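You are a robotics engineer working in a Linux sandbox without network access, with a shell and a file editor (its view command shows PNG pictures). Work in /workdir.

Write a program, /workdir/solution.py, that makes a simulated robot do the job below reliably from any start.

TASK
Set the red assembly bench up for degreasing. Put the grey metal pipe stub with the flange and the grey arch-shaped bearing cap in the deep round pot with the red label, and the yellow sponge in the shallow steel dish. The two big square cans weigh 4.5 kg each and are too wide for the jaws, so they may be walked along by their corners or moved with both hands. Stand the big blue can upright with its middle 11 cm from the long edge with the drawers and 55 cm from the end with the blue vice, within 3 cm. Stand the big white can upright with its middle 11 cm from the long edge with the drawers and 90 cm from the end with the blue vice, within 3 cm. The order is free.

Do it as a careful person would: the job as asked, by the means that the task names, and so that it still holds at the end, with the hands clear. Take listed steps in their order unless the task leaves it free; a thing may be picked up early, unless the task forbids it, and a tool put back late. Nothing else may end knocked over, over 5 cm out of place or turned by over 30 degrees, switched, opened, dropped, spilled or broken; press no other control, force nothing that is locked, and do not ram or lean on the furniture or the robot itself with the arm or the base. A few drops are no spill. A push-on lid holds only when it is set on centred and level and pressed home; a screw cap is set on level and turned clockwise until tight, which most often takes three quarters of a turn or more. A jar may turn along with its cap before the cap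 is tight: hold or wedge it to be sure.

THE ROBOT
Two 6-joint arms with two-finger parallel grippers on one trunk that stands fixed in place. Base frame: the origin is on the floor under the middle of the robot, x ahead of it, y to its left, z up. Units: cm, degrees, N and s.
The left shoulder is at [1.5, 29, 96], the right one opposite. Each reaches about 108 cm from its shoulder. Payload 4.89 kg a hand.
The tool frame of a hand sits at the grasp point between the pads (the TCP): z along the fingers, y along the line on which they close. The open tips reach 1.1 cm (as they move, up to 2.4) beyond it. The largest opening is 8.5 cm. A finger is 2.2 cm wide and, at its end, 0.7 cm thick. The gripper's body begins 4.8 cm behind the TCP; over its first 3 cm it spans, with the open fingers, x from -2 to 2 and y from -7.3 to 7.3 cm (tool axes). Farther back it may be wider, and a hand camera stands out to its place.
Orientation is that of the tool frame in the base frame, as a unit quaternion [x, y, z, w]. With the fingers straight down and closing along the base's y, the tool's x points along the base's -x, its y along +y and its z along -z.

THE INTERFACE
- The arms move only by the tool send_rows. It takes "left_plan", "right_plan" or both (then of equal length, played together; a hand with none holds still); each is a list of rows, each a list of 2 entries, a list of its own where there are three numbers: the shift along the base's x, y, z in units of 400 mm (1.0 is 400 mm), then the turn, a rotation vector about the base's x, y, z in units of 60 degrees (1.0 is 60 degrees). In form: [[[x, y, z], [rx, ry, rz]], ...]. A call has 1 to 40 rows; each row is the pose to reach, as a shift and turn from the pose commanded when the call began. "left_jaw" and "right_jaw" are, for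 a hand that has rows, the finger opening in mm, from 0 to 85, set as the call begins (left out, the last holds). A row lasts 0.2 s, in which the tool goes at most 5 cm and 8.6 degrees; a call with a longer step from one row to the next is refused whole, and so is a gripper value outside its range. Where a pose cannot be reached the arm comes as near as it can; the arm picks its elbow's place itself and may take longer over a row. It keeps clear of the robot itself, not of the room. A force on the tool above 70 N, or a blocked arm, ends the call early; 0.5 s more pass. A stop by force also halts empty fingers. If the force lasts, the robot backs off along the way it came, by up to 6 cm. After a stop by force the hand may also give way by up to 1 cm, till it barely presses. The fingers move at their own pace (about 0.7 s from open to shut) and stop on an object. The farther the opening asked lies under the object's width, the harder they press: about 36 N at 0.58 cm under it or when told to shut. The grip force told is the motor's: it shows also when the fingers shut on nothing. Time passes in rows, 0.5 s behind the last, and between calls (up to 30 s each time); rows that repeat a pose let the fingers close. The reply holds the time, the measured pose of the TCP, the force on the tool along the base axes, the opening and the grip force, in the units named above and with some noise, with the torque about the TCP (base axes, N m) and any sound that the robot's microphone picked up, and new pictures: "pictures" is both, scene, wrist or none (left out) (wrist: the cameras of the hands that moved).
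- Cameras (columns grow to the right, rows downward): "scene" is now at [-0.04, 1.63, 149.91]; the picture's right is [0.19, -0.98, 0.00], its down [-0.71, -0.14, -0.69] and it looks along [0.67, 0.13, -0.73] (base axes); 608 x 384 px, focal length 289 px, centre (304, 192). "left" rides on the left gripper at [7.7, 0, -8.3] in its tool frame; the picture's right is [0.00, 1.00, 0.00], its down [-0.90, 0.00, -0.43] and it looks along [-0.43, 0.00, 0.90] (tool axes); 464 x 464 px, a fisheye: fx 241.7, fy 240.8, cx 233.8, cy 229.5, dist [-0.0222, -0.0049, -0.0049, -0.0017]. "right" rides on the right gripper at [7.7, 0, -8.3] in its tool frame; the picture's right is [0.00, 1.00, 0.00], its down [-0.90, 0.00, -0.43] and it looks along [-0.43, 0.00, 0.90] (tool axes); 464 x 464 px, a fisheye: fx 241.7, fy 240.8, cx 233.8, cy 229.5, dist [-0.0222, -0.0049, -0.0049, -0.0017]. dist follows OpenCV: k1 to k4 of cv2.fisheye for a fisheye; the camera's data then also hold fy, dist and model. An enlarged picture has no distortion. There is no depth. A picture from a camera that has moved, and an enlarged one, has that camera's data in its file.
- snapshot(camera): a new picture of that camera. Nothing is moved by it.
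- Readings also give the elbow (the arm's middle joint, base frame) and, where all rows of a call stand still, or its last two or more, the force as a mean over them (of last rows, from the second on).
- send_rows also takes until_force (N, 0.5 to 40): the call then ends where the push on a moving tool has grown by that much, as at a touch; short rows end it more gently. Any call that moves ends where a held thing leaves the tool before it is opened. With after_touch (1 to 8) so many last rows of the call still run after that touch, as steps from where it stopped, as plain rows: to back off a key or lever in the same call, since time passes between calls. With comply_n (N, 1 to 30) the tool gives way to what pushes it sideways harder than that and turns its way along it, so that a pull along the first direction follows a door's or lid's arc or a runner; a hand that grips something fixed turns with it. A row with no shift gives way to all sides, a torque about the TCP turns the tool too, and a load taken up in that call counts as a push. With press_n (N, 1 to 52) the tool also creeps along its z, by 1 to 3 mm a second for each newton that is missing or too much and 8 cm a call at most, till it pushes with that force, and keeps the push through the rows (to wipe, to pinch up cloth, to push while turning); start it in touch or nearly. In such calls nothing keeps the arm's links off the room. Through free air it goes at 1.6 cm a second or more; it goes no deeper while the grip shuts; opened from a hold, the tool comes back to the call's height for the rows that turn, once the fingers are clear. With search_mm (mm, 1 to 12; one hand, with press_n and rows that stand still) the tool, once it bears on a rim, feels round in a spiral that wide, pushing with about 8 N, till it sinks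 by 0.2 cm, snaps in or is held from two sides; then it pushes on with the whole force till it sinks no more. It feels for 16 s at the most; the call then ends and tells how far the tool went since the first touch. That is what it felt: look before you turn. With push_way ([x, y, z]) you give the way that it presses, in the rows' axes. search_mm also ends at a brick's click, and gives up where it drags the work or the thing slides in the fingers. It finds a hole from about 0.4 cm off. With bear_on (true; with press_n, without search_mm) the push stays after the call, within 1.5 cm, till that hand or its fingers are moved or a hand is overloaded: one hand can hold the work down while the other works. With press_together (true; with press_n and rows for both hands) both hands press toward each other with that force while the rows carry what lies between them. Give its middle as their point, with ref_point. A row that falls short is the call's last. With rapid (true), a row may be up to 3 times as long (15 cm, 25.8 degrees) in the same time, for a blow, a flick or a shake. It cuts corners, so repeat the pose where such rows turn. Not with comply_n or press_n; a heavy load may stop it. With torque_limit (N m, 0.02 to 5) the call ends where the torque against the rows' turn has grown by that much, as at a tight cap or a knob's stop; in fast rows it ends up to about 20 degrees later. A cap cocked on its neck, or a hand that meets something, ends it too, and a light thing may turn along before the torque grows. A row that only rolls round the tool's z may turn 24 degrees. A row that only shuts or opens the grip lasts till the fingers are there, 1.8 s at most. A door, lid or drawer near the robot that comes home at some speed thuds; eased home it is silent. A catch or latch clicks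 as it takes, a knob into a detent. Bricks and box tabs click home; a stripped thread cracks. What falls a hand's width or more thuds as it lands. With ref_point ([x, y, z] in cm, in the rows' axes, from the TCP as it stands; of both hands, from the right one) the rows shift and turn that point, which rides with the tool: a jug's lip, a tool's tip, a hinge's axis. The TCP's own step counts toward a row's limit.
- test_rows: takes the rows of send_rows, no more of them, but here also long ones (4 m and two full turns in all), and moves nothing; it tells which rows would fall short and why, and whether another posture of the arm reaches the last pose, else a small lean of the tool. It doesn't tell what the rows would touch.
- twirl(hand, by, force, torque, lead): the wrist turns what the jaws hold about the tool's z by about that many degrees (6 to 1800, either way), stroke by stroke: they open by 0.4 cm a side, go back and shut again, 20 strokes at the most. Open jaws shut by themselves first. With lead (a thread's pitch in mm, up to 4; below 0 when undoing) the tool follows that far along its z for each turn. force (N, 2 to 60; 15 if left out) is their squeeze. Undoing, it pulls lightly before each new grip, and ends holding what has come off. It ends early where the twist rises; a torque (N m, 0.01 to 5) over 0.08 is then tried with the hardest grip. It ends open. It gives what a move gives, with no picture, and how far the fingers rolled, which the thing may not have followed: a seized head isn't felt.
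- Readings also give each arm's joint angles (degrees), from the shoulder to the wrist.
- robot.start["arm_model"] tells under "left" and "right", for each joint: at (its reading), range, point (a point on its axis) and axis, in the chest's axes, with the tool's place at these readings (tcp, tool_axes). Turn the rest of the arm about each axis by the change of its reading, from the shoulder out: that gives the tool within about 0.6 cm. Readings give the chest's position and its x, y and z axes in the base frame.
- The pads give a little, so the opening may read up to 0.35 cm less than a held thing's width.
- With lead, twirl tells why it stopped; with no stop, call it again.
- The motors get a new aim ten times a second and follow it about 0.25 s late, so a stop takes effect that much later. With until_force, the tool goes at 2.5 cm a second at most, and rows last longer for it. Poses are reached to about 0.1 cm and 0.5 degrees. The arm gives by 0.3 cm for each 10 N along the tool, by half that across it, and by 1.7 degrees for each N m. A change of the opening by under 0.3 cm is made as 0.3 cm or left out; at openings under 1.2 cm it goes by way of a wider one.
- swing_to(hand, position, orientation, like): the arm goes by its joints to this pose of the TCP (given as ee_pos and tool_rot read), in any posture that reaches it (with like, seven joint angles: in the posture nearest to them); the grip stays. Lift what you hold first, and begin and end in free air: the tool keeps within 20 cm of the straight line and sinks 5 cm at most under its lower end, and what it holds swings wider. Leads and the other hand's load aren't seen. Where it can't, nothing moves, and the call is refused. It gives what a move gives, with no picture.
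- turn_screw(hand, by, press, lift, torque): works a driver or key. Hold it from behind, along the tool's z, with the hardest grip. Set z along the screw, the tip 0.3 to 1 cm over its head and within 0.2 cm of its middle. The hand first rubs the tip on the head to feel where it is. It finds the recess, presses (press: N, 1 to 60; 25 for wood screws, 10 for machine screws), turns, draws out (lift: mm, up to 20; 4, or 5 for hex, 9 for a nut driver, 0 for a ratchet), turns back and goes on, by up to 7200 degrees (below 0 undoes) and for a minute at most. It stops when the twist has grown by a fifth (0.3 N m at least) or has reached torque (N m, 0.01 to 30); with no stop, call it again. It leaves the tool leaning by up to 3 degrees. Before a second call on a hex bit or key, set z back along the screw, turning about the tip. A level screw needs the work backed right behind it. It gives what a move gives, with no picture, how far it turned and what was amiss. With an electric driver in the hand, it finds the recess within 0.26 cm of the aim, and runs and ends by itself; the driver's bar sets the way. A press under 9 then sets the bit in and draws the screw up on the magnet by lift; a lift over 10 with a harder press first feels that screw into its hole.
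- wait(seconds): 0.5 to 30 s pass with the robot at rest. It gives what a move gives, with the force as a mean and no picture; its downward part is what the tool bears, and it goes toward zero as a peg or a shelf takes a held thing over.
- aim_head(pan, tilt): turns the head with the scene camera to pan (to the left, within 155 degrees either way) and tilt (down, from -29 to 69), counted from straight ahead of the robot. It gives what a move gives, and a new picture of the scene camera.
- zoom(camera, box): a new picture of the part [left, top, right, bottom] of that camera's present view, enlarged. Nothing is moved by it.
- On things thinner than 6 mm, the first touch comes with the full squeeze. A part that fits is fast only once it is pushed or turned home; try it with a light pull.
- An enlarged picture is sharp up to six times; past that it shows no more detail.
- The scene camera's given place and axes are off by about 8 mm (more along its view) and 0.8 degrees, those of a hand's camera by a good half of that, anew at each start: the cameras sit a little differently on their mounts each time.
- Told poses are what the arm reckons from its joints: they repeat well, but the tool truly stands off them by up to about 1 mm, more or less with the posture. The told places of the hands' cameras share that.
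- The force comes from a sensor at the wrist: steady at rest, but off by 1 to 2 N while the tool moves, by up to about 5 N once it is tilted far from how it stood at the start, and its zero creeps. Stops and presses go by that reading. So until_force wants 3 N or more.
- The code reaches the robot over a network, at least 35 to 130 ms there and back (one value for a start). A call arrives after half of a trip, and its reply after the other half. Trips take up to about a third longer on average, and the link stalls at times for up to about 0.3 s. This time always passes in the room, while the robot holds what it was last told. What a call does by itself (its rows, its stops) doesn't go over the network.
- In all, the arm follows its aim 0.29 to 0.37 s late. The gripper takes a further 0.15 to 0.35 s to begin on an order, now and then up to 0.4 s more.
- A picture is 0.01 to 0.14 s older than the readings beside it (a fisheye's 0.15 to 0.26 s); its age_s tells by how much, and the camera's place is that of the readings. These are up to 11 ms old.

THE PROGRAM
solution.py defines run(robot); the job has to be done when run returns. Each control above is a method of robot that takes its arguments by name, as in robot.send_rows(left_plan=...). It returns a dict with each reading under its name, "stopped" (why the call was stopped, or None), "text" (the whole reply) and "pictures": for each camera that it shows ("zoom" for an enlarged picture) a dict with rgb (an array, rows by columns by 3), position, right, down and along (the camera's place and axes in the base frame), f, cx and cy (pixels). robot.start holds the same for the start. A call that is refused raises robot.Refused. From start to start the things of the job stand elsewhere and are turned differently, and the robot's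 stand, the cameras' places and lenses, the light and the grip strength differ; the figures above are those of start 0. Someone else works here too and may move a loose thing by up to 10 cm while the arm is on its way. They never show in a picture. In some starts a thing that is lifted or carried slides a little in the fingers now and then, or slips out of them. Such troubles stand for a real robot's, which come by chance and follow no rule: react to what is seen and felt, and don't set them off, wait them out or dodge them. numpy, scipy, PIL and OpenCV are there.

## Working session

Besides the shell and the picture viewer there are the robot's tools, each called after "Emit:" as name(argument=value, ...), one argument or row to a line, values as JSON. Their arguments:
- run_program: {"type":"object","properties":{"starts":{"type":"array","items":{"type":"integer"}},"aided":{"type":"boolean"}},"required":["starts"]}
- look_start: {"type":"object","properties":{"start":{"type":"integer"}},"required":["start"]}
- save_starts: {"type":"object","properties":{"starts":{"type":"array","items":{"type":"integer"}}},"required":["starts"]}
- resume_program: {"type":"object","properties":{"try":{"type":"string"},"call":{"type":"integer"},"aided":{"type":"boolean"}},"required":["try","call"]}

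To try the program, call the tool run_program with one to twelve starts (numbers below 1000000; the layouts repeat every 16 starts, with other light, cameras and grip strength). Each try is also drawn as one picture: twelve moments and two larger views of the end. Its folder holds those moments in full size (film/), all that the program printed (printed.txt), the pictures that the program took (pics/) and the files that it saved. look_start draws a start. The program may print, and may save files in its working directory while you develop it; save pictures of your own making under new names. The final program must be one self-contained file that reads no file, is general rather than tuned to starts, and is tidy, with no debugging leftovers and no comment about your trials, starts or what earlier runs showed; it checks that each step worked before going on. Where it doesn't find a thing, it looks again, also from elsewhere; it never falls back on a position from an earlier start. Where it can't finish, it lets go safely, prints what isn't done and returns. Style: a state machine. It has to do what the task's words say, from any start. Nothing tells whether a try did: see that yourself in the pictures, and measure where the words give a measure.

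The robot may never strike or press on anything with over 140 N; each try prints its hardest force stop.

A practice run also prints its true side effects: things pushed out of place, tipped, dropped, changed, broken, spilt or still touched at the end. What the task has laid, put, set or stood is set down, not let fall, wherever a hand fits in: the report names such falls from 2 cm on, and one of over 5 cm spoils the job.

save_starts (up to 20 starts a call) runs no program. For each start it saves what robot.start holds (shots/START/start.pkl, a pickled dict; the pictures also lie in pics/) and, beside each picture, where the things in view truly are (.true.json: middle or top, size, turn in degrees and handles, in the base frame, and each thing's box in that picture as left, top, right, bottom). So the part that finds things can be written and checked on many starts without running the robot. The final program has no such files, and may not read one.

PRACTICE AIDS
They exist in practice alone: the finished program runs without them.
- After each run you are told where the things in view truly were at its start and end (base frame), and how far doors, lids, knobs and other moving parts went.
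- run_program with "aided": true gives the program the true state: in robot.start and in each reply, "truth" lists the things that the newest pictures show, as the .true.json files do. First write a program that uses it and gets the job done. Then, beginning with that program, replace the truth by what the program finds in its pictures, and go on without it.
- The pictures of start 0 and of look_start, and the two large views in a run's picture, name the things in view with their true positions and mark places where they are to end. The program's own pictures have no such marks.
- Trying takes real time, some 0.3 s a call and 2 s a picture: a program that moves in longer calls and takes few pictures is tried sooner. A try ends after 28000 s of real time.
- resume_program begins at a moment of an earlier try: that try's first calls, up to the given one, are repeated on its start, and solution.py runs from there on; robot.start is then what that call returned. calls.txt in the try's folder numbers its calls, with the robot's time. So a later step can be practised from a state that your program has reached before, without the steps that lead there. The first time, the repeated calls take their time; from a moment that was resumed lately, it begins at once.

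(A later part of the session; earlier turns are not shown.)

```bash
cd /workdir; ls runs | tail -5; ls runs/013_start0; cat runs/013_start0/trace.txt | head -300
```

```text
009_start31
010_start0
011_start0
012_start0
013_start0
calls.txt
film
film.png
pics
printed.txt
replies.pkl
solution.py
trace.txt
STATE find_bench 
    bench [48.  73.5 88. ] 0.00 None
STATE survey 
  #1 t3 r n12  [31.99, -52.0, 134.03] F [0.0, 0.4, 0.6] T [-0.07, 0.01, 0.01] w 8.51 0.0 
  #2 t6 l n11  [62.27, 3.86, 125.69] F [-0.6, 0.0, 0.1] T [-0.02, -0.08, -0.01] w 8.51 0.1 
  #3 snapshot {'camera': 'left'}
  #4 t10 l n12  [58.14, 5.23, 125.69] F [-0.2, -0.4, 0.1] T [0.07, -0.03, 0.0] w 8.51 0.1 
  #5 t12 l n7  [56.02, 5.8, 125.71] F [0.2, -0.5, 0.7] T [0.09, 0.02, 0.0] w 8.51 0.1 
  #6 snapshot {'camera': 'left'}
  #7 t15 l n9  [62.29, 23.1, 125.68] F [-0.2, 0.2, 0.6] T [-0.02, -0.03, -0.01] w 8.51 0.0 
  #8 snapshot {'camera': 'left'}
  #9 t18 l n12  [62.35, 59.92, 125.71] F [-0.5, -0.5, 0.4] T [0.09, -0.08, 0.0] w 8.51 0.1 
  #10 snapshot {'camera': 'left'}
  #11 t21 l n11  [32.01, 52.05, 133.98] F [-0.1, -0.3, 0.3] T [0.05, -0.02, 0.0] w 8.51 0.1 
  #12 t25 r n18  [50.73, 5.28, 127.51] F [-1.1, 0.1, 1.3] T [-0.03, -0.15, -0.01] w 8.51 0.1 
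  #13 t27 r n6  [55.96, 21.2, 125.66] F [-1.3, -0.2, 0.1] T [0.02, -0.19, -0.04] w 8.51 0.1 
  #14 snapshot {'camera': 'right'}
  #15 t30 r n10  [62.34, 3.84, 125.75] F [-0.7, -0.2, 0.6] T [0.01, -0.1, 0.01] w 8.51 0.1 
  #16 snapshot {'camera': 'right'}
  #17 t34 r n12  [62.3, -32.85, 125.67] F [0.1, 0.3, 0.0] T [-0.03, 0.0, 0.02] w 8.51 0.2 
  #18 snapshot {'camera': 'right'}
    locate blue can 7 0.74 [68.14 30.48] -1 err [-0.26 -0.02]
    locate white can 7 0.79 [70.53  1.62] 0 err [-0.37  0.12]
    locate pot 7 0.57 [70.86 48.86] 0 err [-0.14 -0.14]
    locate sponge 7 0.77 [ 79.44 -25.46] 134 err [0.14 0.14]
    locate dish 7 0.86 [ 65.71 -33.18] 102 err [-0.09  0.12]
    locate bearing cap 7 0.90 [51.47 22.19] -16 err [ 0.07 -0.21]
    locate pipe stub 7 0.84 [ 60.69 -14.15] 93 err [-0.11  0.05]
    bench [46.84 74.84 88.  ] 0.06 {'left': array([ 0.64,  0.23,  1.04,  0.56, -0.23, -0.27]), 'right': array([-0.32, -0.13, -0.01,  0.1 , -0.2 , -0.24])}
STATE choose 
    plan bearing cap left False () cpu 0.6
STATE approach bearing cap
  #19 t41 r n12  [32.01, -51.97, 133.95] F [-0.4, -0.1, 0.2] T [0.02, -0.04, 0.03] w 8.51 0.0 
  #20 t44 l n13 {'left_jaw': 50.0} [51.3, 20.81, 116.73] F [-0.2, 0.0, 0.0] T [0.01, -0.02, 0.0] w 5.04 0.1 
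  #21 snapshot {'camera': 'left'}
    locate bearing cap 1 0.92 [51.43 22.3 ] -18 err [ 0.03 -0.1 ]
    locate pipe stub 1 0.65 [ 60.43 -13.91] 86 err [-0.37  0.29]
STATE grasp bearing cap
  #22 t56 l n26 {'until_force': 8} [51.35, 20.91, 90.81] F [0.1, 0.2, 0.6] T [-0.01, -0.01, 0.02] w 5.04 0.1 
  #23 snapshot {'camera': 'left'}
    locate bearing cap 1 0.82 [51.43 22.42] -19 err [0.03 0.02]
  #24 t58 l n3 {'left_jaw': 0} [51.34, 20.91, 90.8] F [-0.1, -0.4, 1.1] T [-0.09, 0.16, -0.06] w 2.53 35.3 
STATE lift bearing cap
  #25 t62 l n14  [51.31, 20.92, 117.31] F [-0.2, -0.2, -6.9] T [-0.05, -0.04, -0.02] w 2.53 35.8 
STATE carry bearing cap
  #26 t66 l n14  [80.85, 52.51, 119.33] F [-0.5, 0.0, -5.9] T [-0.04, -0.1, 0.0] w 2.53 35.8 
  #27 snapshot {'camera': 'left'}
    locate pot 1 0.78 [70.98 48.98] 0 err [-0.02 -0.02]
  #28 t68 l n5  [70.94, 48.82, 117.28] F [0.5, -0.2, -6.6] T [-0.02, 0.01, -0.01] w 2.53 35.6 
STATE set_down bearing cap
  #29 t79 l n27 {'until_force': 6} [70.94, 48.87, 92.02] F [-0.4, -0.5, -7.0] T [0.02, -0.11, 0.0] w 2.53 36.1 
  #30 t81 l n10 {'until_force': 4} [70.97, 48.89, 91.24] F [0.1, 0.2, -5.1] T [-0.08, -0.15, 0.02] w 2.53 35.5 stopped in row 7 (left hand): the force on the tool changed by as much as was asked; the commanded pose now lies on the row's line
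STATE release bearing cap
  #31 t83 l n3 {'left_jaw': 38.0} [70.97, 48.89, 91.24] F [0.2, 0.0, 0.0] T [-0.01, 0.01, 0.02] w 3.76 0.1 
  #32 t86 l n14  [70.91, 48.78, 117.25] F [-0.4, -0.8, -0.4] T [0.11, -0.06, -0.02] w 3.76 0.0 
STATE inspect bearing cap
  #33 t88 l n4  [77.45, 52.64, 117.69] F [-0.5, -0.1, 0.1] T [0.03, -0.1, -0.01] w 3.76 0.1 
  #34 snapshot {'camera': 'left'}
    locate pot 1 0.72 [70.86 48.98] 0 err [-0.14 -0.02]
STATE choose bearing cap
    plan pipe stub left False () cpu 0.3
STATE approach pipe stub
  #35 t92 l n15 {'left_jaw': 70.0} [64.63, 2.53, 116.72] F [-0.7, 0.7, 0.7] T [-0.1, -0.08, -0.01] w 7.09 0.0 
  #36 t94 l n6 {'left_jaw': 70.0} [60.36, -14.21, 116.39] F [-0.1, 1.0, 0.8] T [-0.14, 0.02, -0.04] w 7.09 0.1 
  #37 snapshot {'camera': 'left'}
    locate sponge 1 0.80 [ 79.35 -25.38] 135 err [0.05 0.22]
    locate dish 1 0.87 [ 65.73 -33.3 ] 102 err [-0.07 -0.  ]
    locate pipe stub 1 0.89 [ 60.81 -14.29] 90 err [ 0.01 -0.09]
STATE grasp pipe stub
  #38 t105 l n24 {'until_force': 8} [60.88, -14.58, 93.45] F [-0.5, 0.8, 1.7] T [-0.14, -0.05, -0.02] w 7.09 0.0 
  #39 snapshot {'camera': 'left'}
    locate pipe stub 1 0.51 [ 60.96 -14.53] 102 err [ 0.16 -0.33]
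  #40 t107 l n3 {'left_jaw': 0} [60.86, -14.58, 93.47] F [-0.4, 0.7, 1.4] T [-0.18, -0.06, -0.01] w 3.4 35.7 
STATE lift pipe stub
  #41 t111 l n14  [60.85, -14.66, 119.96] F [0.0, 0.4, -2.5] T [-0.03, 0.02, -0.03] w 3.4 36.1 
STATE carry pipe stub
  #42 t115 l n17  [77.67, 40.09, 121.65] F [-0.5, -0.1, -2.2] T [0.02, -0.05, 0.0] w 3.4 36.2 
  #43 t117 l n5  [81.67, 52.98, 121.96] F [0.3, 0.0, -1.4] T [0.01, 0.06, -0.01] w 3.4 35.7 
  #44 snapshot {'camera': 'left'}
    locate pot 1 0.69 [70.98 48.98] 0 err [-0.02 -0.02]
  #45 t119 l n5  [70.43, 48.93, 119.98] F [0.2, -0.3, -2.6] T [0.05, 0.01, 0.0] w 3.4 35.7 
STATE set_down pipe stub
  #46 t129 l n25 {'until_force': 6} [70.5, 49.02, 96.92] F [-0.2, -0.7, -2.3] T [0.11, -0.06, -0.01] w 3.4 35.8 
  #47 t131 l n21 {'until_force': 4} [70.51, 48.94, 96.05] F [-0.5, -0.7, -2.7] T [0.1, -0.07, -0.01] w 3.4 36.4 stopped in row 7 (left hand): the force on the tool changed by as much as was asked; the commanded pose now lies on the row's line
STATE release pipe stub
  #48 t133 l n3 {'left_jaw': 46.0} [70.51, 48.94, 96.05] F [-0.5, -0.9, -0.5] T [0.12, -0.09, -0.01] w 4.6 0.0 
  #49 t136 l n13  [70.47, 48.92, 119.9] F [-0.5, -0.5, -0.7] T [0.07, -0.07, -0.02] w 4.6 0.0 
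STATE inspect pipe stub
  #50 t138 l n4  [77.39, 51.53, 117.78] F [-0.8, 0.0, 0.2] T [0.01, -0.11, -0.01] w 4.6 0.0 
  #51 snapshot {'camera': 'left'}
    locate pot 1 0.80 [70.86 48.98] 0 err [-0.14 -0.02]
STATE choose pipe stub
    plan sponge right False () cpu 0.3
STATE approach sponge
  #52 t142 l n15  [32.05, 51.95, 133.96] F [0.5, -0.1, -0.1] T [0.02, 0.07, 0.0] w 4.6 0.1 
  #53 t146 r n18 {'right_jaw': 85.0} [77.32, -23.26, 115.79] F [0.8, 0.3, 1.0] T [-0.03, 0.13, -0.01] w 8.51 0.0 
  #54 snapshot {'camera': 'right'}
    locate sponge 1 0.84 [ 79.44 -25.46] 131 err [0.14 0.14]
    locate dish 1 0.91 [ 65.81 -33.04] 102 err [0.01 0.26]
STATE grasp sponge
  #55 t157 r n26 {'until_force': 8} [77.58, -23.39, 91.22] F [1.1, 0.6, 0.1] T [-0.08, 0.15, -0.04] w 8.51 0.1 
  #56 snapshot {'camera': 'right'}
    locate sponge 1 0.39 [ 78.96 -24.79] 131 err [-0.34  0.81]
  #57 t160 r n3 {'right_jaw': 50.0} [77.57, -23.34, 91.32] F [0.4, -0.9, 3.4] T [0.14, 0.12, 0.01] w 5.04 4.8 
STATE lift sponge
  #58 t163 r n14  [77.53, -23.32, 117.53] F [1.0, -0.5, -0.8] T [0.01, 0.12, -0.01] w 5.0 4.1 
STATE carry sponge
  #59 t165 r n6  [65.35, -30.76, 119.66] F [1.1, 0.1, 0.2] T [-0.01, 0.18, -0.04] w 5.0 4.0 
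  #60 snapshot {'camera': 'right'}
    locate dish 1 0.93 [ 65.93 -33.03] 102 err [0.13 0.27]
  #61 t167 r n3  [65.27, -30.23, 117.62] F [1.1, -0.3, 0.7] T [0.08, 0.17, -0.03] w 5.0 3.2 
STATE set_down sponge
  #62 t178 r n27 {'until_force': 6} [65.39, -30.16, 92.33] F [0.8, -0.8, 0.3] T [0.1, 0.14, -0.01] w 5.0 4.2 
  #63 t179 r n5 {'until_force': 4} [65.32, -30.17, 91.58] F [1.3, -0.5, 3.4] T [0.04, 0.16, -0.03] w 5.04 5.2 
STATE release sponge
  #64 t181 r n3 {'right_jaw': 65.0} [65.29, -30.21, 91.43] F [1.3, 0.3, 0.3] T [-0.05, 0.2, -0.03] w 6.52 0.2 
  #65 t185 r n14  [65.28, -30.21, 117.65] F [0.7, 0.0, -0.4] T [-0.02, 0.12, -0.03] w 6.52 0.1 
STATE inspect sponge
  #66 t186 r n5  [67.65, -40.55, 117.76] F [-0.2, 0.0, 0.2] T [-0.05, 0.01, -0.01] w 6.52 0.1 
  #67 snapshot {'camera': 'right'}
    locate dish 1 0.93 [ 65.93 -33.03] 102 err [0.13 0.27]
STATE choose sponge
    plan blue can left False [[1.0, 24.0], [-1.0, 18.0], [-1.0, 24.0], [1.0, -30.0], [1.0, -30.0], [-1.0, 30.0], [1.0, -18.0]] cpu 1.9
STATE approach blue can
  #68 t192 r n13  [31.95, -51.96, 133.87] F [0.0, -0.1, 0.8] T [0.02, 0.01, 0.03] w 6.52 0.1 
     text: heard: thud
  #69 t196 l n14 {'left_jaw': 75.0} [63.59, 30.52, 116.13] F [-0.8, 0.4, 0.3] T [-0.04, -0.08, -0.01] w 7.52 0.1 
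  #70 snapshot {'camera': 'left'}
    locate blue can 1 0.80 [68.38 30.48] -1 err [-0.02 -0.02]
STATE grasp blue can
  #71 t198 l n6 {'until_force': 8} [63.84, 30.71, 111.55] F [-0.3, 0.0, 1.2] T [0.01, 0.0, 0.0] w 7.52 0.0 
  #72 snapshot {'camera': 'left'}
    locate blue can 1 0.70 [68.5  30.48] -1 err [ 0.1  -0.02]
  #73 t201 l n3 {'left_jaw': 0} [63.82, 30.54, 111.54] F [-0.3, -3.9, 0.7] T [0.21, -0.14, 0.15] w 3.88 35.4 
STATE walk blue can
  #74 t202 l n2  [64.84, 30.64, 111.98] F [-8.0, 3.1, -14.9] T [0.1, 0.05, 0.18] w 3.88 35.5 
  #75 snapshot {'camera': 'left'}
      cmd-meas [ 0.27 -0.08  0.8 ] [ 0.14 -1.04 -0.17] | hand says [68.52 30.52 99.84] -1 tilt 4.0 | true [69.0, 30.6, 100.0] 359.0 2 [88.0, 112.0]
  #76 t203 l n1  [64.95, 30.62, 112.0] F [-5.6, 0.7, -20.6] T [0.25, 0.03, 0.26] w 3.88 35.6 
  #77 snapshot {'camera': 'left'}
      cmd-meas [ 0.16 -0.06  1.07] [ 0.14 -1.16 -0.17] | hand says [68.61 30.5  99.85] -1 tilt 4.2 | true [69.0, 30.6, 100.0] 359.0 2 [88.0, 112.0]
  #78 t207 l n15  [68.45, 26.46, 113.65] F [-3.2, 3.9, -27.8] T [-0.01, 0.06, 0.36] w 3.88 35.8 
  #79 snapshot {'camera': 'left'}
      cmd-meas [-0.03 -0.05 -0.3 ] [ 0.07 -0.2  -0.67] | hand says [ 71.99  27.98 101.56] 23 tilt 3.2 | true [71.3, 27.7, 100.8] 24.0 7 [88.0, 113.6]
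  #80 t211 l n13  [68.71, 22.05, 112.29] F [0.2, -6.2, -21.8] T [0.0, 0.2, -0.4] w 3.88 35.3 
  #81 snapshot {'camera': 'left'}
      cmd-meas [-0.05  0.37 -0.11] [ 0.44 -0.25  0.65] | hand says [ 71.65  24.46 100.18] 40 tilt 3.5 | true [72.1, 24.8, 99.8] 39.0 0 [88.0, 111.6]
  #82 t215 l n15  [71.12, 17.26, 112.53] F [4.3, -4.3, -18.3] T [-0.07, 0.08, -0.44] w 3.88 35.9 
  #83 snapshot {'camera': 'left'}
      cmd-meas [-0.25  0.33 -0.35] [0.36 0.1  1.01] | hand says [ 72.88  20.68 100.44] 64 tilt 3.3 | true [73.2, 21.1, 99.8] 63.0 0 [88.0, 111.6]
  #84 t219 l n17  [64.28, 18.96, 112.64] F [-8.5, 3.5, -15.2] T [-0.02, 0.06, 0.42] w 3.88 35.6 
  #85 snapshot {'camera': 'left'}
      cmd-meas [ 0.13  0.05 -0.46] [ 0.25  0.18 -0.77] | hand says [ 67.5   21.16 100.57] 35 tilt 3.0 | true [67.8, 21.4, 99.8] 36.0 0 [88.0, 111.5]
  #86 t223 l n17  [59.57, 23.67, 112.99] F [-3.5, 8.7, -7.6] T [-0.1, 0.02, 0.43] w 3.88 36.1 
  #87 snapshot {'camera': 'left'}
      cmd-meas [-0.04 -0.2  -0.81] [ 0.1   0.24 -0.95] | hand says [ 63.5   24.02 100.93] 5 tilt 2.8 | true [63.8, 24.3, 99.9] 6.0 1 [88.0, 111.8]
  #88 t228 l n17  [58.65, 16.48, 112.95] F [1.1, -7.4, -8.1] T [0.31, 0.36, -0.02] w 3.84 35.5 
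  #89 snapshot {'camera': 'left'}
      cmd-meas [-0.09  0.45 -0.77] [0.15 0.25 0.43] | hand says [ 61.93  18.64 100.88] 34 tilt 2.9 | true [62.1, 18.8, 99.8] 34.0 0 [88.0, 111.5]
  #90 t231 l n13  [55.19, 19.39, 112.98] F [-8.0, 6.4, -8.5] T [-0.33, 0.1, 0.18] w 3.84 36.2 
  #91 snapshot {'camera': 'left'}
      cmd-meas [ 0.15 -0.09 -0.8 ] [ 0.4   0.48 -0.47] | hand says [ 59.02  20.45 100.93] 17 tilt 2.7 | true [59.2, 20.6, 99.7] 17.0 0 [88.0, 111.5]
  #92 t233 l n5  [54.62, 19.09, 113.01] F [11.3, 6.3, 3.8] T [0.01, -0.26, -0.08] w 3.84 35.8 
  #93 snapshot {'camera': 'left'}
      cmd-meas [-0.47 -0.14 -1.46] [ 0.08  1.62 -0.28] | hand says [ 59.29  20.38 101.28] 17 tilt 1.6 | true [58.8, 20.3, 99.7] 17.0 0 [88.0, 111.5]
STATE release blue can
  #94 t236 l n3 {'left_jaw': 75.0} [54.56, 19.01, 113.01] F [-0.5, 0.4, 0.9] T [-0.05, -0.02, -0.02] w 7.52 0.0 
  #95 t237 l n2  [54.24, 18.96, 114.74] F [0.1, 0.3, -0.1] T [-0.02, 0.03, -0.02] w 7.52 0.1 
STATE inspect blue can
  #96 t239 l n6  [65.86, 22.42, 123.69] F [-1.0, -0.1, 0.6] T [0.01, -0.15, 0.0] w 7.52 0.0 
  #97 snapshot {'camera': 'left'}
    locate blue can 1 0.88 [58.51 20.28] 17 err [-0.19 -0.02]
    locate pot 1 0.46 [70.98 50.98] 0 err [-0.02  1.98]
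STATE choose blue can
    plan white can right False [[-1.0, 24.0], [-1.0, 30.0], [-1.0, 24.0], [1.0, -18.0], [1.0, -30.0], [-1.0, 18.0], [1.0, -30.0], [1.0, -24.0], [-1.0, -30.0], [1.0, 24.0], [-1.0, 30.0]] cpu 2.4
STATE approach white can
  #98 t246 l n15  [31.94, 51.95, 134.0] F [0.0, -0.5, -0.2] T [0.07, 0.01, 0.0] w 7.52 0.1 
  #99 t250 r n20 {'right_jaw': 75.0} [66.0, 1.64, 116.16] F [-0.4, -0.1, 0.5] T [0.0, -0.04, 0.0] w 7.52 0.1 
  #100 snapshot {'camera': 'right'}
    locate white can 1 0.73 [70.53  1.86] 0 err [-0.37  0.36]
STATE grasp white can
  #101 t253 r n6 {'until_force': 8} [65.99, 1.85, 111.57] F [0.0, -0.4, 0.7] T [0.05, 0.03, 0.04] w 7.52 0.1 
  #102 snapshot {'camera': 'right'}
    locate white can 1 0.67 [70.53  1.86] 0 err [-0.37  0.36]
  #103 t256 r n3 {'right_jaw': 0} [65.99, 1.56, 111.67] F [-2.9, -7.8, 3.5] T [-0.72, 0.04, -0.21] w 3.84 35.3 
STATE walk white can
  #104 t257 r n2  [67.0, 1.82, 111.83] F [-6.9, -1.3, -16.3] T [-0.04, 0.12, 0.09] w 3.84 35.9 
  #105 snapshot {'camera': 'right'}
      cmd-meas [0.25 0.04 0.95] [ 0.34 -0.58  0.19] | hand says [70.78  1.74 99.72] -0 tilt 3.6 | true [71.7, 1.8, 99.8] 360.0 1 [88.0, 111.7]
  #106 t258 r n1  [67.11, 1.81, 111.9] F [-3.6, -1.8, -24.3] T [0.37, 0.25, -0.03] w 3.84 36.0 
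  #107 snapshot {'camera': 'right'}
      cmd-meas [0.14 0.05 1.32] [ 0.33 -0.93  0.31] | hand says [70.82  1.72 99.77] -0 tilt 3.9 | true [71.8, 1.8, 99.9] 360.0 1 [88.0, 111.8]
  #108 t262 r n15  [65.91, -3.45, 113.79] F [-0.5, -5.8, -26.7] T [-0.23, -0.04, -0.41] w 3.84 36.1 
  #109 snapshot {'camera': 'right'}
      cmd-meas [-0.12  0.2  -0.19] [-0.15 -0.37  1.28] | hand says [ 69.43  -1.91 101.7 ] 23 tilt 3.3 | true [69.1, -2.1, 100.8] 23.0 8 [88.0, 113.6]
  #110 t266 r n17  [67.17, -10.11, 112.88] F [0.2, -7.6, -17.8] T [-0.01, 0.25, -0.25] w 3.88 35.7 
  #111 snapshot {'camera': 'right'}
      cmd-meas [-0.11  0.37 -0.7 ] [-0.3  -0.11  1.06] | hand says [ 69.5   -6.93 100.82] 53 tilt 2.8 | true [69.8, -6.6, 100.1] 52.0 2 [88.0, 112.2]
  #112 t270 r n15  [70.56, -14.29, 112.66] F [4.0, -6.1, -20.0] T [-0.02, 0.1, -0.38] w 3.88 35.5 
  #113 snapshot {'camera': 'right'}
      cmd-meas [-0.23  0.37 -0.48] [-0.36 -0.13  1.39] | hand says [ 71.43 -10.42 100.61] 77 tilt 2.7 | true [71.6, -9.7, 99.9] 76.0 1 [88.0, 111.7]
  #114 t274 r n13  [66.14, -14.43, 112.68] F [-9.2, -0.5, -15.0] T [-0.23, -0.17, 0.43] w 3.88 35.9 
  #115 snapshot {'camera': 'right'}
      cmd-meas [ 0.23  0.01 -0.5 ] [-0.2   0.05 -0.32] | hand says [ 68.08 -11.   100.62] 60 tilt 2.8 | true [68.4, -10.3, 99.8] 61.0 0 [88.0, 111.5]
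  #116 t278 r n17  [59.87, -12.26, 113.15] F [-9.4, 5.8, -5.2] T [-0.14, 0.22, 0.53] w 3.88 35.8 
  #117 snapshot {'camera': 'right'}
      cmd-meas [ 0.17 -0.23 -0.97] [-0.8   0.4  -0.67] | hand says [ 63.31 -10.1  101.13] 31 tilt 2.3 | true [63.6, -9.4, 100.0] 32.0 2 [88.0, 112.0]
  #118 t282 r n13  [60.67, -16.3, 112.98] F [-8.4, 3.1, -9.1] T [-0.3, -0.28, 0.3] w 3.88 35.4 
  #119 snapshot {'camera': 'right'}
      cmd-meas [ 0.14 -0.11 -0.8 ] [-0.35  0.51 -0.34] | hand says [ 63.37 -13.31 100.95] 48 tilt 2.4 | true [63.7, -12.8, 99.8] 49.0 0 [88.0, 111.5]
  #120 t286 r n17  [54.88, -12.85, 113.48] F [-5.0, 9.7, 2.9] T [-0.1, 0.14, 0.48] w 3.88 35.5 
  #121 snapshot {'camera': 'right'}
      cmd-meas [ 0.14 -0.36 -1.3 ] [-0.79  0.55 -0.68] | hand says [ 58.69 -11.43 101.46] 19 tilt 2.3 | true [58.9, -10.7, 100.1] 20.0 3 [88.0, 112.2]
  #122 t290 r n15  [52.18, -8.38, 113.61] F [4.1, 10.1, 5.0] T [-0.02, 0.2, 0.5] w 3.91 35.9 
  #123 snapshot {'camera': 'right'}
      cmd-meas [-0.14 -0.43 -1.43] [-0.98  0.74 -0.61] | hand says [ 56.22  -8.54 101.58] -5 tilt 2.6 | true [56.7, -7.8, 100.2] 357.0 4 [88.0, 112.4]
  #124 t294 r n17  [56.79, -4.6, 113.25] F [-11.6, -7.2, 9.2] T [0.05, 0.08, -0.11] w 3.95 35.6 
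  #125 snapshot {'camera': 'right'}
      cmd-meas [ 0.24  0.13 -1.07] [-0.42  0.27  0.71] | hand says [ 59.98  -6.84 101.17] -37 tilt 3.1 | true [60.5, -6.8, 99.7] 330.0 0 [88.0, 111.5]
  #126 t298 r n15  [57.25, -9.32, 113.28] F [-3.1, 11.7, 0.8] T [-0.19, 0.12, 0.42] w 3.84 35.8 
  #127 snapshot {'camera': 'right'}
      cmd-meas [ 0.16 -0.45 -1.1 ] [-0.55  0.43 -0.37] | hand says [ 61.16  -9.99 101.23] -12 tilt 2.8 | true [61.1, -10.2, 99.7] 349.0 0 [88.0, 111.5]
  #128 t302 r n17  [54.59, -15.99, 113.19] F [-4.0, -7.0, 0.2] T [0.1, 0.25, -0.08] w 3.88 36.0 
  #129 snapshot {'camera': 'right'}
      cmd-meas [ 0.03  0.22 -1.01] [-0.54  0.11  0.16] | hand says [ 58.33 -14.68 101.14] 18 tilt 2.8 | true [58.2, -14.8, 99.7] 17.0 0 [88.0, 111.5]
  #130 t304 r n5  [53.92, -16.13, 113.17] F [14.2, 2.5, 10.0] T [0.56, -0.05, -0.16] w 3.88 35.9 
  #131 snapshot {'camera': 'right'}
      cmd-meas [-0.49 -0.02 -1.62] [-0.68  1.51  0.57] | hand says [ 58.55 -14.63 101.45] 17 tilt 1.7 | true [57.8, -14.9, 99.7] 17.0 0 [88.0, 111.5]
STATE release white can
  #132 t307 r n3 {'right_jaw': 75.0} [53.89, -16.13, 113.2] F [-0.4, 0.7, 1.5] T [-0.11, -0.02, 0.0] w 7.52 0.1 
  #133 t308 r n2  [53.42, -16.19, 114.53] F [-0.8, 0.7, 1.1] T [-0.12, -0.07, -0.02] w 7.52 0.1 
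STATE inspect white can
  #134 t310 r n6  [65.1, -12.38, 123.66] F [-0.4, -0.7, 1.0] T [0.09, -0.05, 0.01] w 7.52 0.1 
  #135 snapshot {'camera': 'right'}
    locate white can 1 0.87 [ 57.58 -14.83] 17 err [-0.22  0.07]
    locate dish 1 0.85 [ 65.67 -33.44] 102 err [-0.13 -0.14]
STATE choose white can
    plan white can right False [[-1.0, 24.0], [-1.0, 30.0], [-1.0, 24.0], [1.0, -18.0], [1.0, -30.0], [-1.0, 18.0], [1.0, -30.0], [1.0, -24.0], [-1.0, -30.0], [1.0, 24.0], [-1.0, 30.0]] cpu 0.0
STATE finish white can
```

```bash
cd /workdir; wc -l src/*; cat src/j_job.py; cat tail.py tail_walk.py build.sh
```

```text
   95 src/a_base.py
   67 src/b_kin.py
   27 src/c_body.py
  160 src/d_world.py
  234 src/e_view.py
  104 src/f_find.py
  220 src/g_plan.py
  108 src/h_walk.py
   63 src/i_body.py
  343 src/j_job.py
 1421 total


# ---------------------------------------------------------------- the job

SURVEY = ((8, 18, 35), (8, 46, -35), (8, 60, 90), (8, 74, 35), (8, 102, -35))       # u, v, yaw
SECOND_SURVEY = ((14, 5, 0), (26, 6, -30), (24, 35, 0), (24, 60, 0), (24, 85, 0), (22, 112, 0))
CAN_TOLERANCE = 1.3
MOST_TRIES = 7


class Job:
    """The state machine: each state is a method that returns the next state."""

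    def __init__(self, robot):
        self.body, self.scene, self.plan = Body(robot), None, None
        self.woods, self.errors = {}, None   # each camera's colour of the top and mounting error
        self.holding = False
        self.way_out = []                    # the way back up from where the working hand is
        self.tries = Counter()

    def run(self):
        state = self.find_bench
        while state:
            try:
                state = state()
            except (Setback, self.body.robot.Refused) as trouble:
                print(f"{state.__name__}: {trouble}")
                self.tries["setbacks"] += 1
                state = self.recover if self.tries["setbacks"] < 20 else self.finish

    # ------------------------------------------------------------ moving

    def balls(self, hand):
        if self.holding and hand == self.plan.hand:
            return laden(self.plan.name, self.plan.grip, self.body.width(hand))
        return hand_balls(self.body.width(hand))

    def obstacles(self):
        return self.scene.obstacles(self.plan.name if self.holding else None)

    def glide(self, hand, goal, opening=None):
        start = self.body.pose(hand)
        if length(goal.p - start.p) < 0.3 and length(turn_between(start.R, goal.R)) < 1.5:
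            return
        way = plan_flight(hand, start, goal, self.balls(hand), self.obstacles())
        if way is None:
            raise Setback("there is no clear way for the arm")
        if not self.body.move(hand, way[1:] + [goal], opening=opening):
            raise Setback(self.body.reading["stopped"])
        if length(goal.p - self.body.pose(hand).p) > 2:
            raise Setback("the arm fell short")

    def fly(self, hand, goal, opening=None):
        """Take a hand to a pose above the loose things, with the other one out of its way."""
        for other in HANDS:
            if other != hand and length(self.body.pose(other).p - rest_pose(other).p) > 3:
                self.glide(other, rest_pose(other))
        self.glide(hand, goal, opening)

    def descend(self, way, guard=10, step=1.5):
        """Go down along a way, feeling for a touch; tells whether there was none."""
        hand, height = self.plan.hand, self.body.pose(self.plan.hand).p[2]
        way = [pose for pose in way[:-1] if pose.p[2] < height - 0.3] + way[-1:]
        return self.body.move(hand, way, step, guard)

    def ascend(self):
        hand, height = self.plan.hand, self.body.pose(self.plan.hand).p[2]
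        way = [pose for pose in self.way_out if pose.p[2] > height + 0.3]
        if way and not self.body.move(hand, way, 2.5):
            raise Setback(self.body.reading["stopped"])
        self.way_out = []

    # ------------------------------------------------------------ looking

    def prepare(self, view):
        view.colours = Colours(view, self.woods[view.name])
        return view.correct(self.errors[view.name]) if self.errors else view

    def look(self, hand):
        view = self.prepare(self.body.snapshot(hand))
        if self.holding:
            load = block_of(self.plan.name, self.body.pose(hand) @ self.plan.grip)
            view.blot_block(view.unhidden, load, 0.8)
        return view

    def look_from_above(self, hand, place, height):
        """Look down on a place, turning the hand no more than its reach asks for."""
        yaw = bearing(-self.body.pose(hand).R[:, 0])
        poses = [viewpoint(hand, place, yaw + more, height) for more in (0, 45, -45, 90, -90, 180)]
        for pose in poses:
            if clearance(hand, [pose], self.balls(hand), self.obstacles()) > 2:
                self.fly(hand, pose)
                break
        return self.look(hand)

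    def tour(self, stations):
        """Pictures from all the stations, each taken by the hands that get there."""
        views, bench = [], self.scene.bench
        for hand in HANDS:
            for u, v, yaw in stations[::-int(SIDE[hand])]:
                place = bench.place((u, -v, 0))
                far = {other: length((place - ARM_BASE[other])[:2]) for other in HANDS}
                if far[hand] > max(75, min(far.values())):
                    continue
                place = ARM_BASE[hand] + (place - ARM_BASE[hand]) * min(1, 75 / far[hand])
                pose = viewpoint(hand, place, bench.yaw + (yaw if yaw < 90 else -90 * SIDE[hand]))
                if clearance(hand, [pose], self.balls(hand), self.obstacles()) > 3:
                    self.fly(hand, pose)
                    views.append(self.body.snapshot(hand))
        return views

    def find(self, name, views, near=None):
        """Look for a thing in pictures and note where it is; tells whether it was found."""
        things = self.scene.things
        score, pose = locate(name, views, self.scene.bench, things, near)
        if score < (0.6 if KINDS[name].small else 0.38):
            return False
        if name in things:
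            old, period = things[name], KINDS[name].period
            pose = Pose.flat(*pose.p[:2], old.yaw + (period and wrap(pose.yaw - old.yaw, period)))
            for other, home in HOMES.items():
                if home == name and self.scene.at_home(other):
                    things[other] = pose @ old.inverse() @ things[other]
        things[name] = pose
        return True

    def refresh(self, view):
        """Look again for each thing that a view should show well; gives those that were found."""
        found = []
        for name, pose in list(self.scene.things.items()):
            stowed = name in HOMES and self.scene.at_home(name)
            held = self.holding and name == self.plan.name
            middle = pose.p + UP * KINDS[name].bounds.size[2]
            if not (stowed or held) and view.shows(middle) and self.find(name, [view], pose.p):
                found.append(name)
        return found

    # ------------------------------------------------------------ states: taking stock

    def find_bench(self):
        views, bench = self.body.views(self.body.reading["pictures"]), None
        for pan in (None, 0, 45, -45):
            if bench is None:
                views += [] if pan is None else [self.body.look_round(pan)]
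                for name in {view.name for view in views}:
                    self.woods[name] = wood_colour([view for view in views if view.name == name])
                bench = rough_bench([self.prepare(view) for view in views])
        if bench is None:
            return self.finish
        self.scene = Scene(bench)
        return self.survey

    def survey(self):
        self.tries["survey"] += 1
        views = []
        for stations in (SURVEY, SECOND_SURVEY):
            views += self.tour(stations)
            if self.errors is None:
                for hand in {view.name for view in views}:
                    self.woods[hand] = wood_colour([view for view in views if view.name == hand])
                bench, sure = exact_bench([self.prepare(view) for view in views], self.scene.bench)
                errors = mounting_errors(views, bench)
                bench, sure = exact_bench([view.correct(errors[view.name]) for view in views], bench)
                if not sure:
                    continue
                self.scene, self.errors = Scene(bench), errors
            views = [self.prepare(view) for view in views]
            for name in KINDS:
                stowed = name in HOMES and self.scene.at_home(name)
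                if not stowed and not self.find(name, views):
                    self.scene.things.pop(name, None)
            self.scene.clutter = clutter(views, self.scene.bench, self.scene.things)
            if len(self.scene.things) == len(KINDS):
                break
        return self.choose if self.errors else self.finish

    def undone(self):
        things = self.scene.things if self.scene else {}
        cans = [name for name in CAN_GOALS if name not in things
                or length(things[name].p - self.scene.goal(name)) > CAN_TOLERANCE]
        return [name for name in HOMES if name not in things or not self.scene.at_home(name)] + cans

    def choose(self):
        things = self.scene.things
        todo = [name for name in self.undone() if self.tries[name] < MOST_TRIES
                and name in things and HOMES.get(name, name) in things]
        if "bearing cap" in todo and "pipe stub" in todo:
            todo.append(todo.pop(todo.index("pipe stub")))
            todo.sort(key=lambda name: name in CAN_GOALS)
        for name in todo:
            self.plan = (plan_delivery if name in HOMES else plan_walk)(self.scene, name)
            if self.plan:
                self.tries[name] += 1
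                return self.approach
        return self.finish

    # ------------------------------------------------------------ states: handling a thing

    def grasp_way(self):
        plan = self.plan
        tool = self.scene.things[plan.name] @ plan.grip.inverse()
        return shaft(plan.hand, tool, hand_balls(KINDS[plan.name].hold.opening))

    def approach(self):
        plan, things = self.plan, self.scene.things
        before = dict(things)
        self.fly(plan.hand, self.grasp_way()[0], KINDS[plan.name].hold.opening)
        if plan.name not in self.refresh(self.look(plan.hand)):
            raise Setback(f"the {plan.name} is not where it was")
        if any(displaced(things[name], before[name]) for name in before):
            return self.choose
        return self.grasp

    def grasp(self):
        plan, hold, way = self.plan, KINDS[self.plan.name].hold, self.grasp_way()
        self.way_out = way[::-1]
        if not self.descend(way, 8):
            raise Setback(f"the fingers met something above the {plan.name}")
        expected = self.scene.things[plan.name]
        score, seen = locate(plan.name, [self.look(plan.hand)], self.scene.bench, self.scene.things,
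                             expected.p)
        self.aim = self.body.pose(plan.hand)
        self.body.jaws(plan.hand, hold.squeezed)
        if not self.gripping():
            raise Setback(f"the fingers did not close on the {plan.name}")
        self.holding = True
        return self.lift if plan.name in HOMES else self.walk

    def gripping(self):
        hand, hold = self.plan.hand, KINDS[self.plan.name].hold
        return abs(self.body.width(hand) - hold.width) < 0.7 and self.body.squeeze(hand) > 1.0

    def lift(self):
        hand = self.plan.hand
        self.way_out = shaft(hand, self.body.pose(hand), self.balls(hand))[::-1]
        self.ascend()
        if not self.gripping():
            raise Setback(f"the {self.plan.name} slipped out")
        return self.carry

    def carry(self):
        plan, scene = self.plan, self.scene
        route = way_to_handover if plan.handover else way_home
        way = route(scene, plan)
        if way is None:
            raise Setback(f"there is no way to set the {plan.name} down")
        place = (way[-1] @ plan.grip).p
        if not plan.handover:
            place = scene.things[HOMES[plan.name]].place((0, 0, KINDS[HOMES[plan.name]].bounds.size[2]))
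        self.fly(plan.hand, lookout(plan.hand, way[0].raised(2), place))
        found = self.refresh(self.look(plan.hand))
        if not plan.handover and HOMES[plan.name] not in found:
            raise Setback(f"the {HOMES[plan.name]} is not where it was")
        way = route(scene, plan)
        if way is None:
            raise Setback(f"there is no way to set the {plan.name} down")
        self.fly(plan.hand, way[0])
        self.way_out = way[::-1]
        return self.set_down

    def set_down(self):
        plan, way = self.plan, self.way_out[::-1]
        end, stacked = way[-1], 2.2 * (plan.name == "pipe stub" and not plan.handover)
        slow = end.p[2] + stacked + 0.8
        if self.descend([pose for pose in way if pose.p[2] > slow] + [end.raised(stacked + 0.8)], 6):
            self.descend([end.raised(-0.1 if plan.name == "sponge" else -1.0)], 4, 0.2)
        if not self.gripping():
            raise Setback(f"the {plan.name} slipped out")
        if self.body.pose(plan.hand).p[2] > slow + 0.7 * min(self.tries[plan.name, "down"] + 1, 4):
            self.tries[plan.name, "down"] += 1
            raise Setback(f"the {plan.name} met something on its way down")
        self.scene.things[plan.name] = end @ plan.grip
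        return self.release

    def release(self):
        plan = self.plan
        hold = KINDS[plan.name].hold
        self.body.jaws(plan.hand, hold.width + 1.3 if plan.name in HOMES else hold.opening)
        self.holding = False
        self.ascend()
        return self.inspect

    def inspect(self):
        plan = self.plan
        height = 44 if plan.name in CAN_GOALS else 38
        self.refresh(self.look_from_above(plan.hand, self.scene.things[plan.name].p, height))
        return self.choose

    def walk(self):
        plan, body = self.plan, self.body
        can, held, extra = self.scene.things[plan.name], plan.grip.inverse(), 0.6
        stages = [([can @ tipped(0)], can)] * 2 + list(gait(can, plan.steps, 6.0))
        for poses, can in stages:
            wanted = [pose @ held for pose in poses]
            aims = [pose.raised(extra) for pose in wanted]
            if not body.move(plan.hand, aims, 1.5, origin=self.aim):
                raise Setback(body.reading["stopped"])
            self.aim, self.scene.things[plan.name] = aims[-1], can
            extra = np.clip(extra + wanted[-1].p[2] + 0.1 - body.pose(plan.hand).p[2], 0, 1.6)
        body.move(plan.hand, [can @ held] * 2, 0.4, origin=self.aim)
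        self.way_out = shaft(plan.hand, body.pose(plan.hand), hand_balls(7.5))[::-1]
        return self.release

    # ------------------------------------------------------------ states: ending

    def recover(self):
        """Get clear after a setback, keeping hold only of a small thing that is still held well."""
        plan = self.plan
        if plan is None:
            return self.survey if self.scene and self.tries["survey"] < 3 else self.finish
        if self.holding and plan.name in HOMES and self.gripping():
            self.ascend()
            self.tries[plan.name] += 1
            plan.handover |= self.tries[plan.name] > MOST_TRIES - 2
            return self.carry
        if self.holding:
            below = self.body.pose(plan.hand) @ plan.grip
            self.scene.things[plan.name] = Pose.flat(*below.p[:2], below.yaw)
        hold = KINDS[plan.name].hold
        self.holding = False
        self.body.jaws(plan.hand, max(self.body.width(plan.hand), hold.width) + 1.0
                       if self.body.width(plan.hand) < hold.opening - 1.2 else hold.opening)
        self.ascend()
        return self.search

    def search(self):
        plan = self.plan
        view = self.look_from_above(plan.hand, self.scene.things[plan.name].p, 44)
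        if plan.name in self.refresh(view):
            return self.choose
        return self.survey if self.tries["survey"] < 5 else self.finish

    def finish(self):
        for name in self.undone():
            print(f"Not done: the {name}.")


def displaced(pose, other):
    return length(pose.p - other.p) > 1.5 or abs(wrap(pose.yaw - other.yaw)) > 10


def run(robot):
    Job(robot).run()


# ======== development tail (not part of the final program)
import pickle, time as _time
_TN={'blue can':'wash fluid can','white can':'rinse aid can','pot':'waste oil pot','sponge':'sponge','dish':'nut dish','bearing cap':'greasy main cap','pipe stub':'greasy water outlet'}
_log=open('trace.txt','w',buffering=1)
def _p(*a): print(*a,file=_log)
np.set_printoptions(precision=2,suppress=True,linewidth=200)
class _Rec:
    def __init__(s,robot):
        s.r=robot; s.Refused=robot.Refused; s.start=robot.start; s.f=open('replies.pkl','wb'); s.n=0; s.truth={}; s.dump('start',{},robot.start)
    def dump(s,name,kw,r):
        d=dict(r)
        for t in r.get('truth') or []: s.truth[t['name']]=t
        s.fresh={t['name'] for t in r.get('truth') or []}
        if d.get('pictures'): d['pictures']={k:{**p,'rgb':cv2.imencode('.png',p['rgb'])[1]} for k,p in d['pictures'].items()}
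        pickle.dump((name,kw,d),s.f); s.f.flush()
    def __getattr__(s,name):
        def call(**kw):
            r=getattr(s.r,name)(**kw); s.n+=1; s.dump(name,kw,r)
            if name=='send_rows':
                h='left' if 'left_plan' in kw else 'right'
                _p('  #%d t%.0f %s n%d'%(s.n,r['time'],h[0],len(kw[h+'_plan'])),{k:v for k,v in kw.items() if 'plan' not in k} or '',r[h+'_ee_pos'],'F',r[h+'_contact_force'],'T',r[h+'_wrist_torque'],'w',r[h+'_gripper_width'],r[h+'_grasp_force'],(r['stopped'] or '')[:130])
                extra=[l for l in r['text'].split('\n') if 'joints allow' not in l and (':' not in l[:45] or 'sound' in l or 'heard' in l or 'short' in l)]
                if extra: _p('     text:',' | '.join(extra)[:300])
            else: _p('  #%d'%s.n,name,kw)
            return r
        return call
_locate=locate
def locate(name,views,*a,**k):
    sc,P=_locate(name,views,*a,**k); t=_REC.truth.get(_TN[name]); e=''
    if t and 'centre' in t and (len(views)>1 or _TN[name] in _REC.fresh): e='err %s'%(P.p[:2]-t['centre'][:2])
    _p('    locate',name,len(views),'%.2f'%sc,P.p[:2],'%.0f'%P.yaw,e); return sc,P
def _wrapstate(n):
    f=getattr(Job,n)
    def g(self):
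        t=_time.process_time(); _p('STATE',n,self.plan.name if self.plan else '')
        try: r=f(self)
        except Exception as e: _p('  !!',repr(e)); raise
        if n=='choose' and self.plan: _p('    plan',self.plan.name,self.plan.hand,self.plan.handover,self.plan.steps,'cpu %.1f'%(_time.process_time()-t))
        if n in('survey','find_bench') and self.scene: _p('    bench',self.scene.bench.p,'%.2f'%self.scene.bench.yaw,self.errors)
        return r
    g.__name__=n; setattr(Job,n,g)
for _n in 'find_bench survey choose approach grasp lift carry set_down release inspect walk recover finish search review put_back'.split():
    if hasattr(Job,_n): _wrapstate(_n)
def run(robot):
    global _REC
    _REC=_Rec(robot); Job(_REC).run()
_move=Body.move
_W=[None]
def _mv(self,hand,poses,*a,**k):
    ok=_move(self,hand,poses,*a,**k)
    if _W[0]:
        self.robot.snapshot(camera=hand); t=_REC.truth[_TN[_W[0].plan.name]]
        P=self.pose(hand); c=P@_W[0].plan.grip; w=poses[-1]@_W[0].plan.grip
        _p('      cmd-meas',poses[-1].p-P.p,turn_between(P.R,poses[-1].R),'| hand says',c.place((0,0,11.7)),'%.0f'%c.yaw,'tilt %.1f'%np.degrees(np.arccos(min(1,c.R[2,2]))),'| true',t['centre'],t['yaw']+180,t['tilt'],t['foot_top_z'])
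    return ok
Body.move=_mv
_walk=Job.walk
def _wk(self):
    _W[0]=self
    try: return _walk(self)
    finally: _W[0]=None
_wk.__name__='walk'; Job.walk=_wk
#!/bin/bash
cd /workdir; cat src/*.py > solution.py; for f in "$@"; do cat $f >> solution.py; done; python3 -c "import ast;ast.parse(open('solution.py').read())" && wc -l solution.py
```

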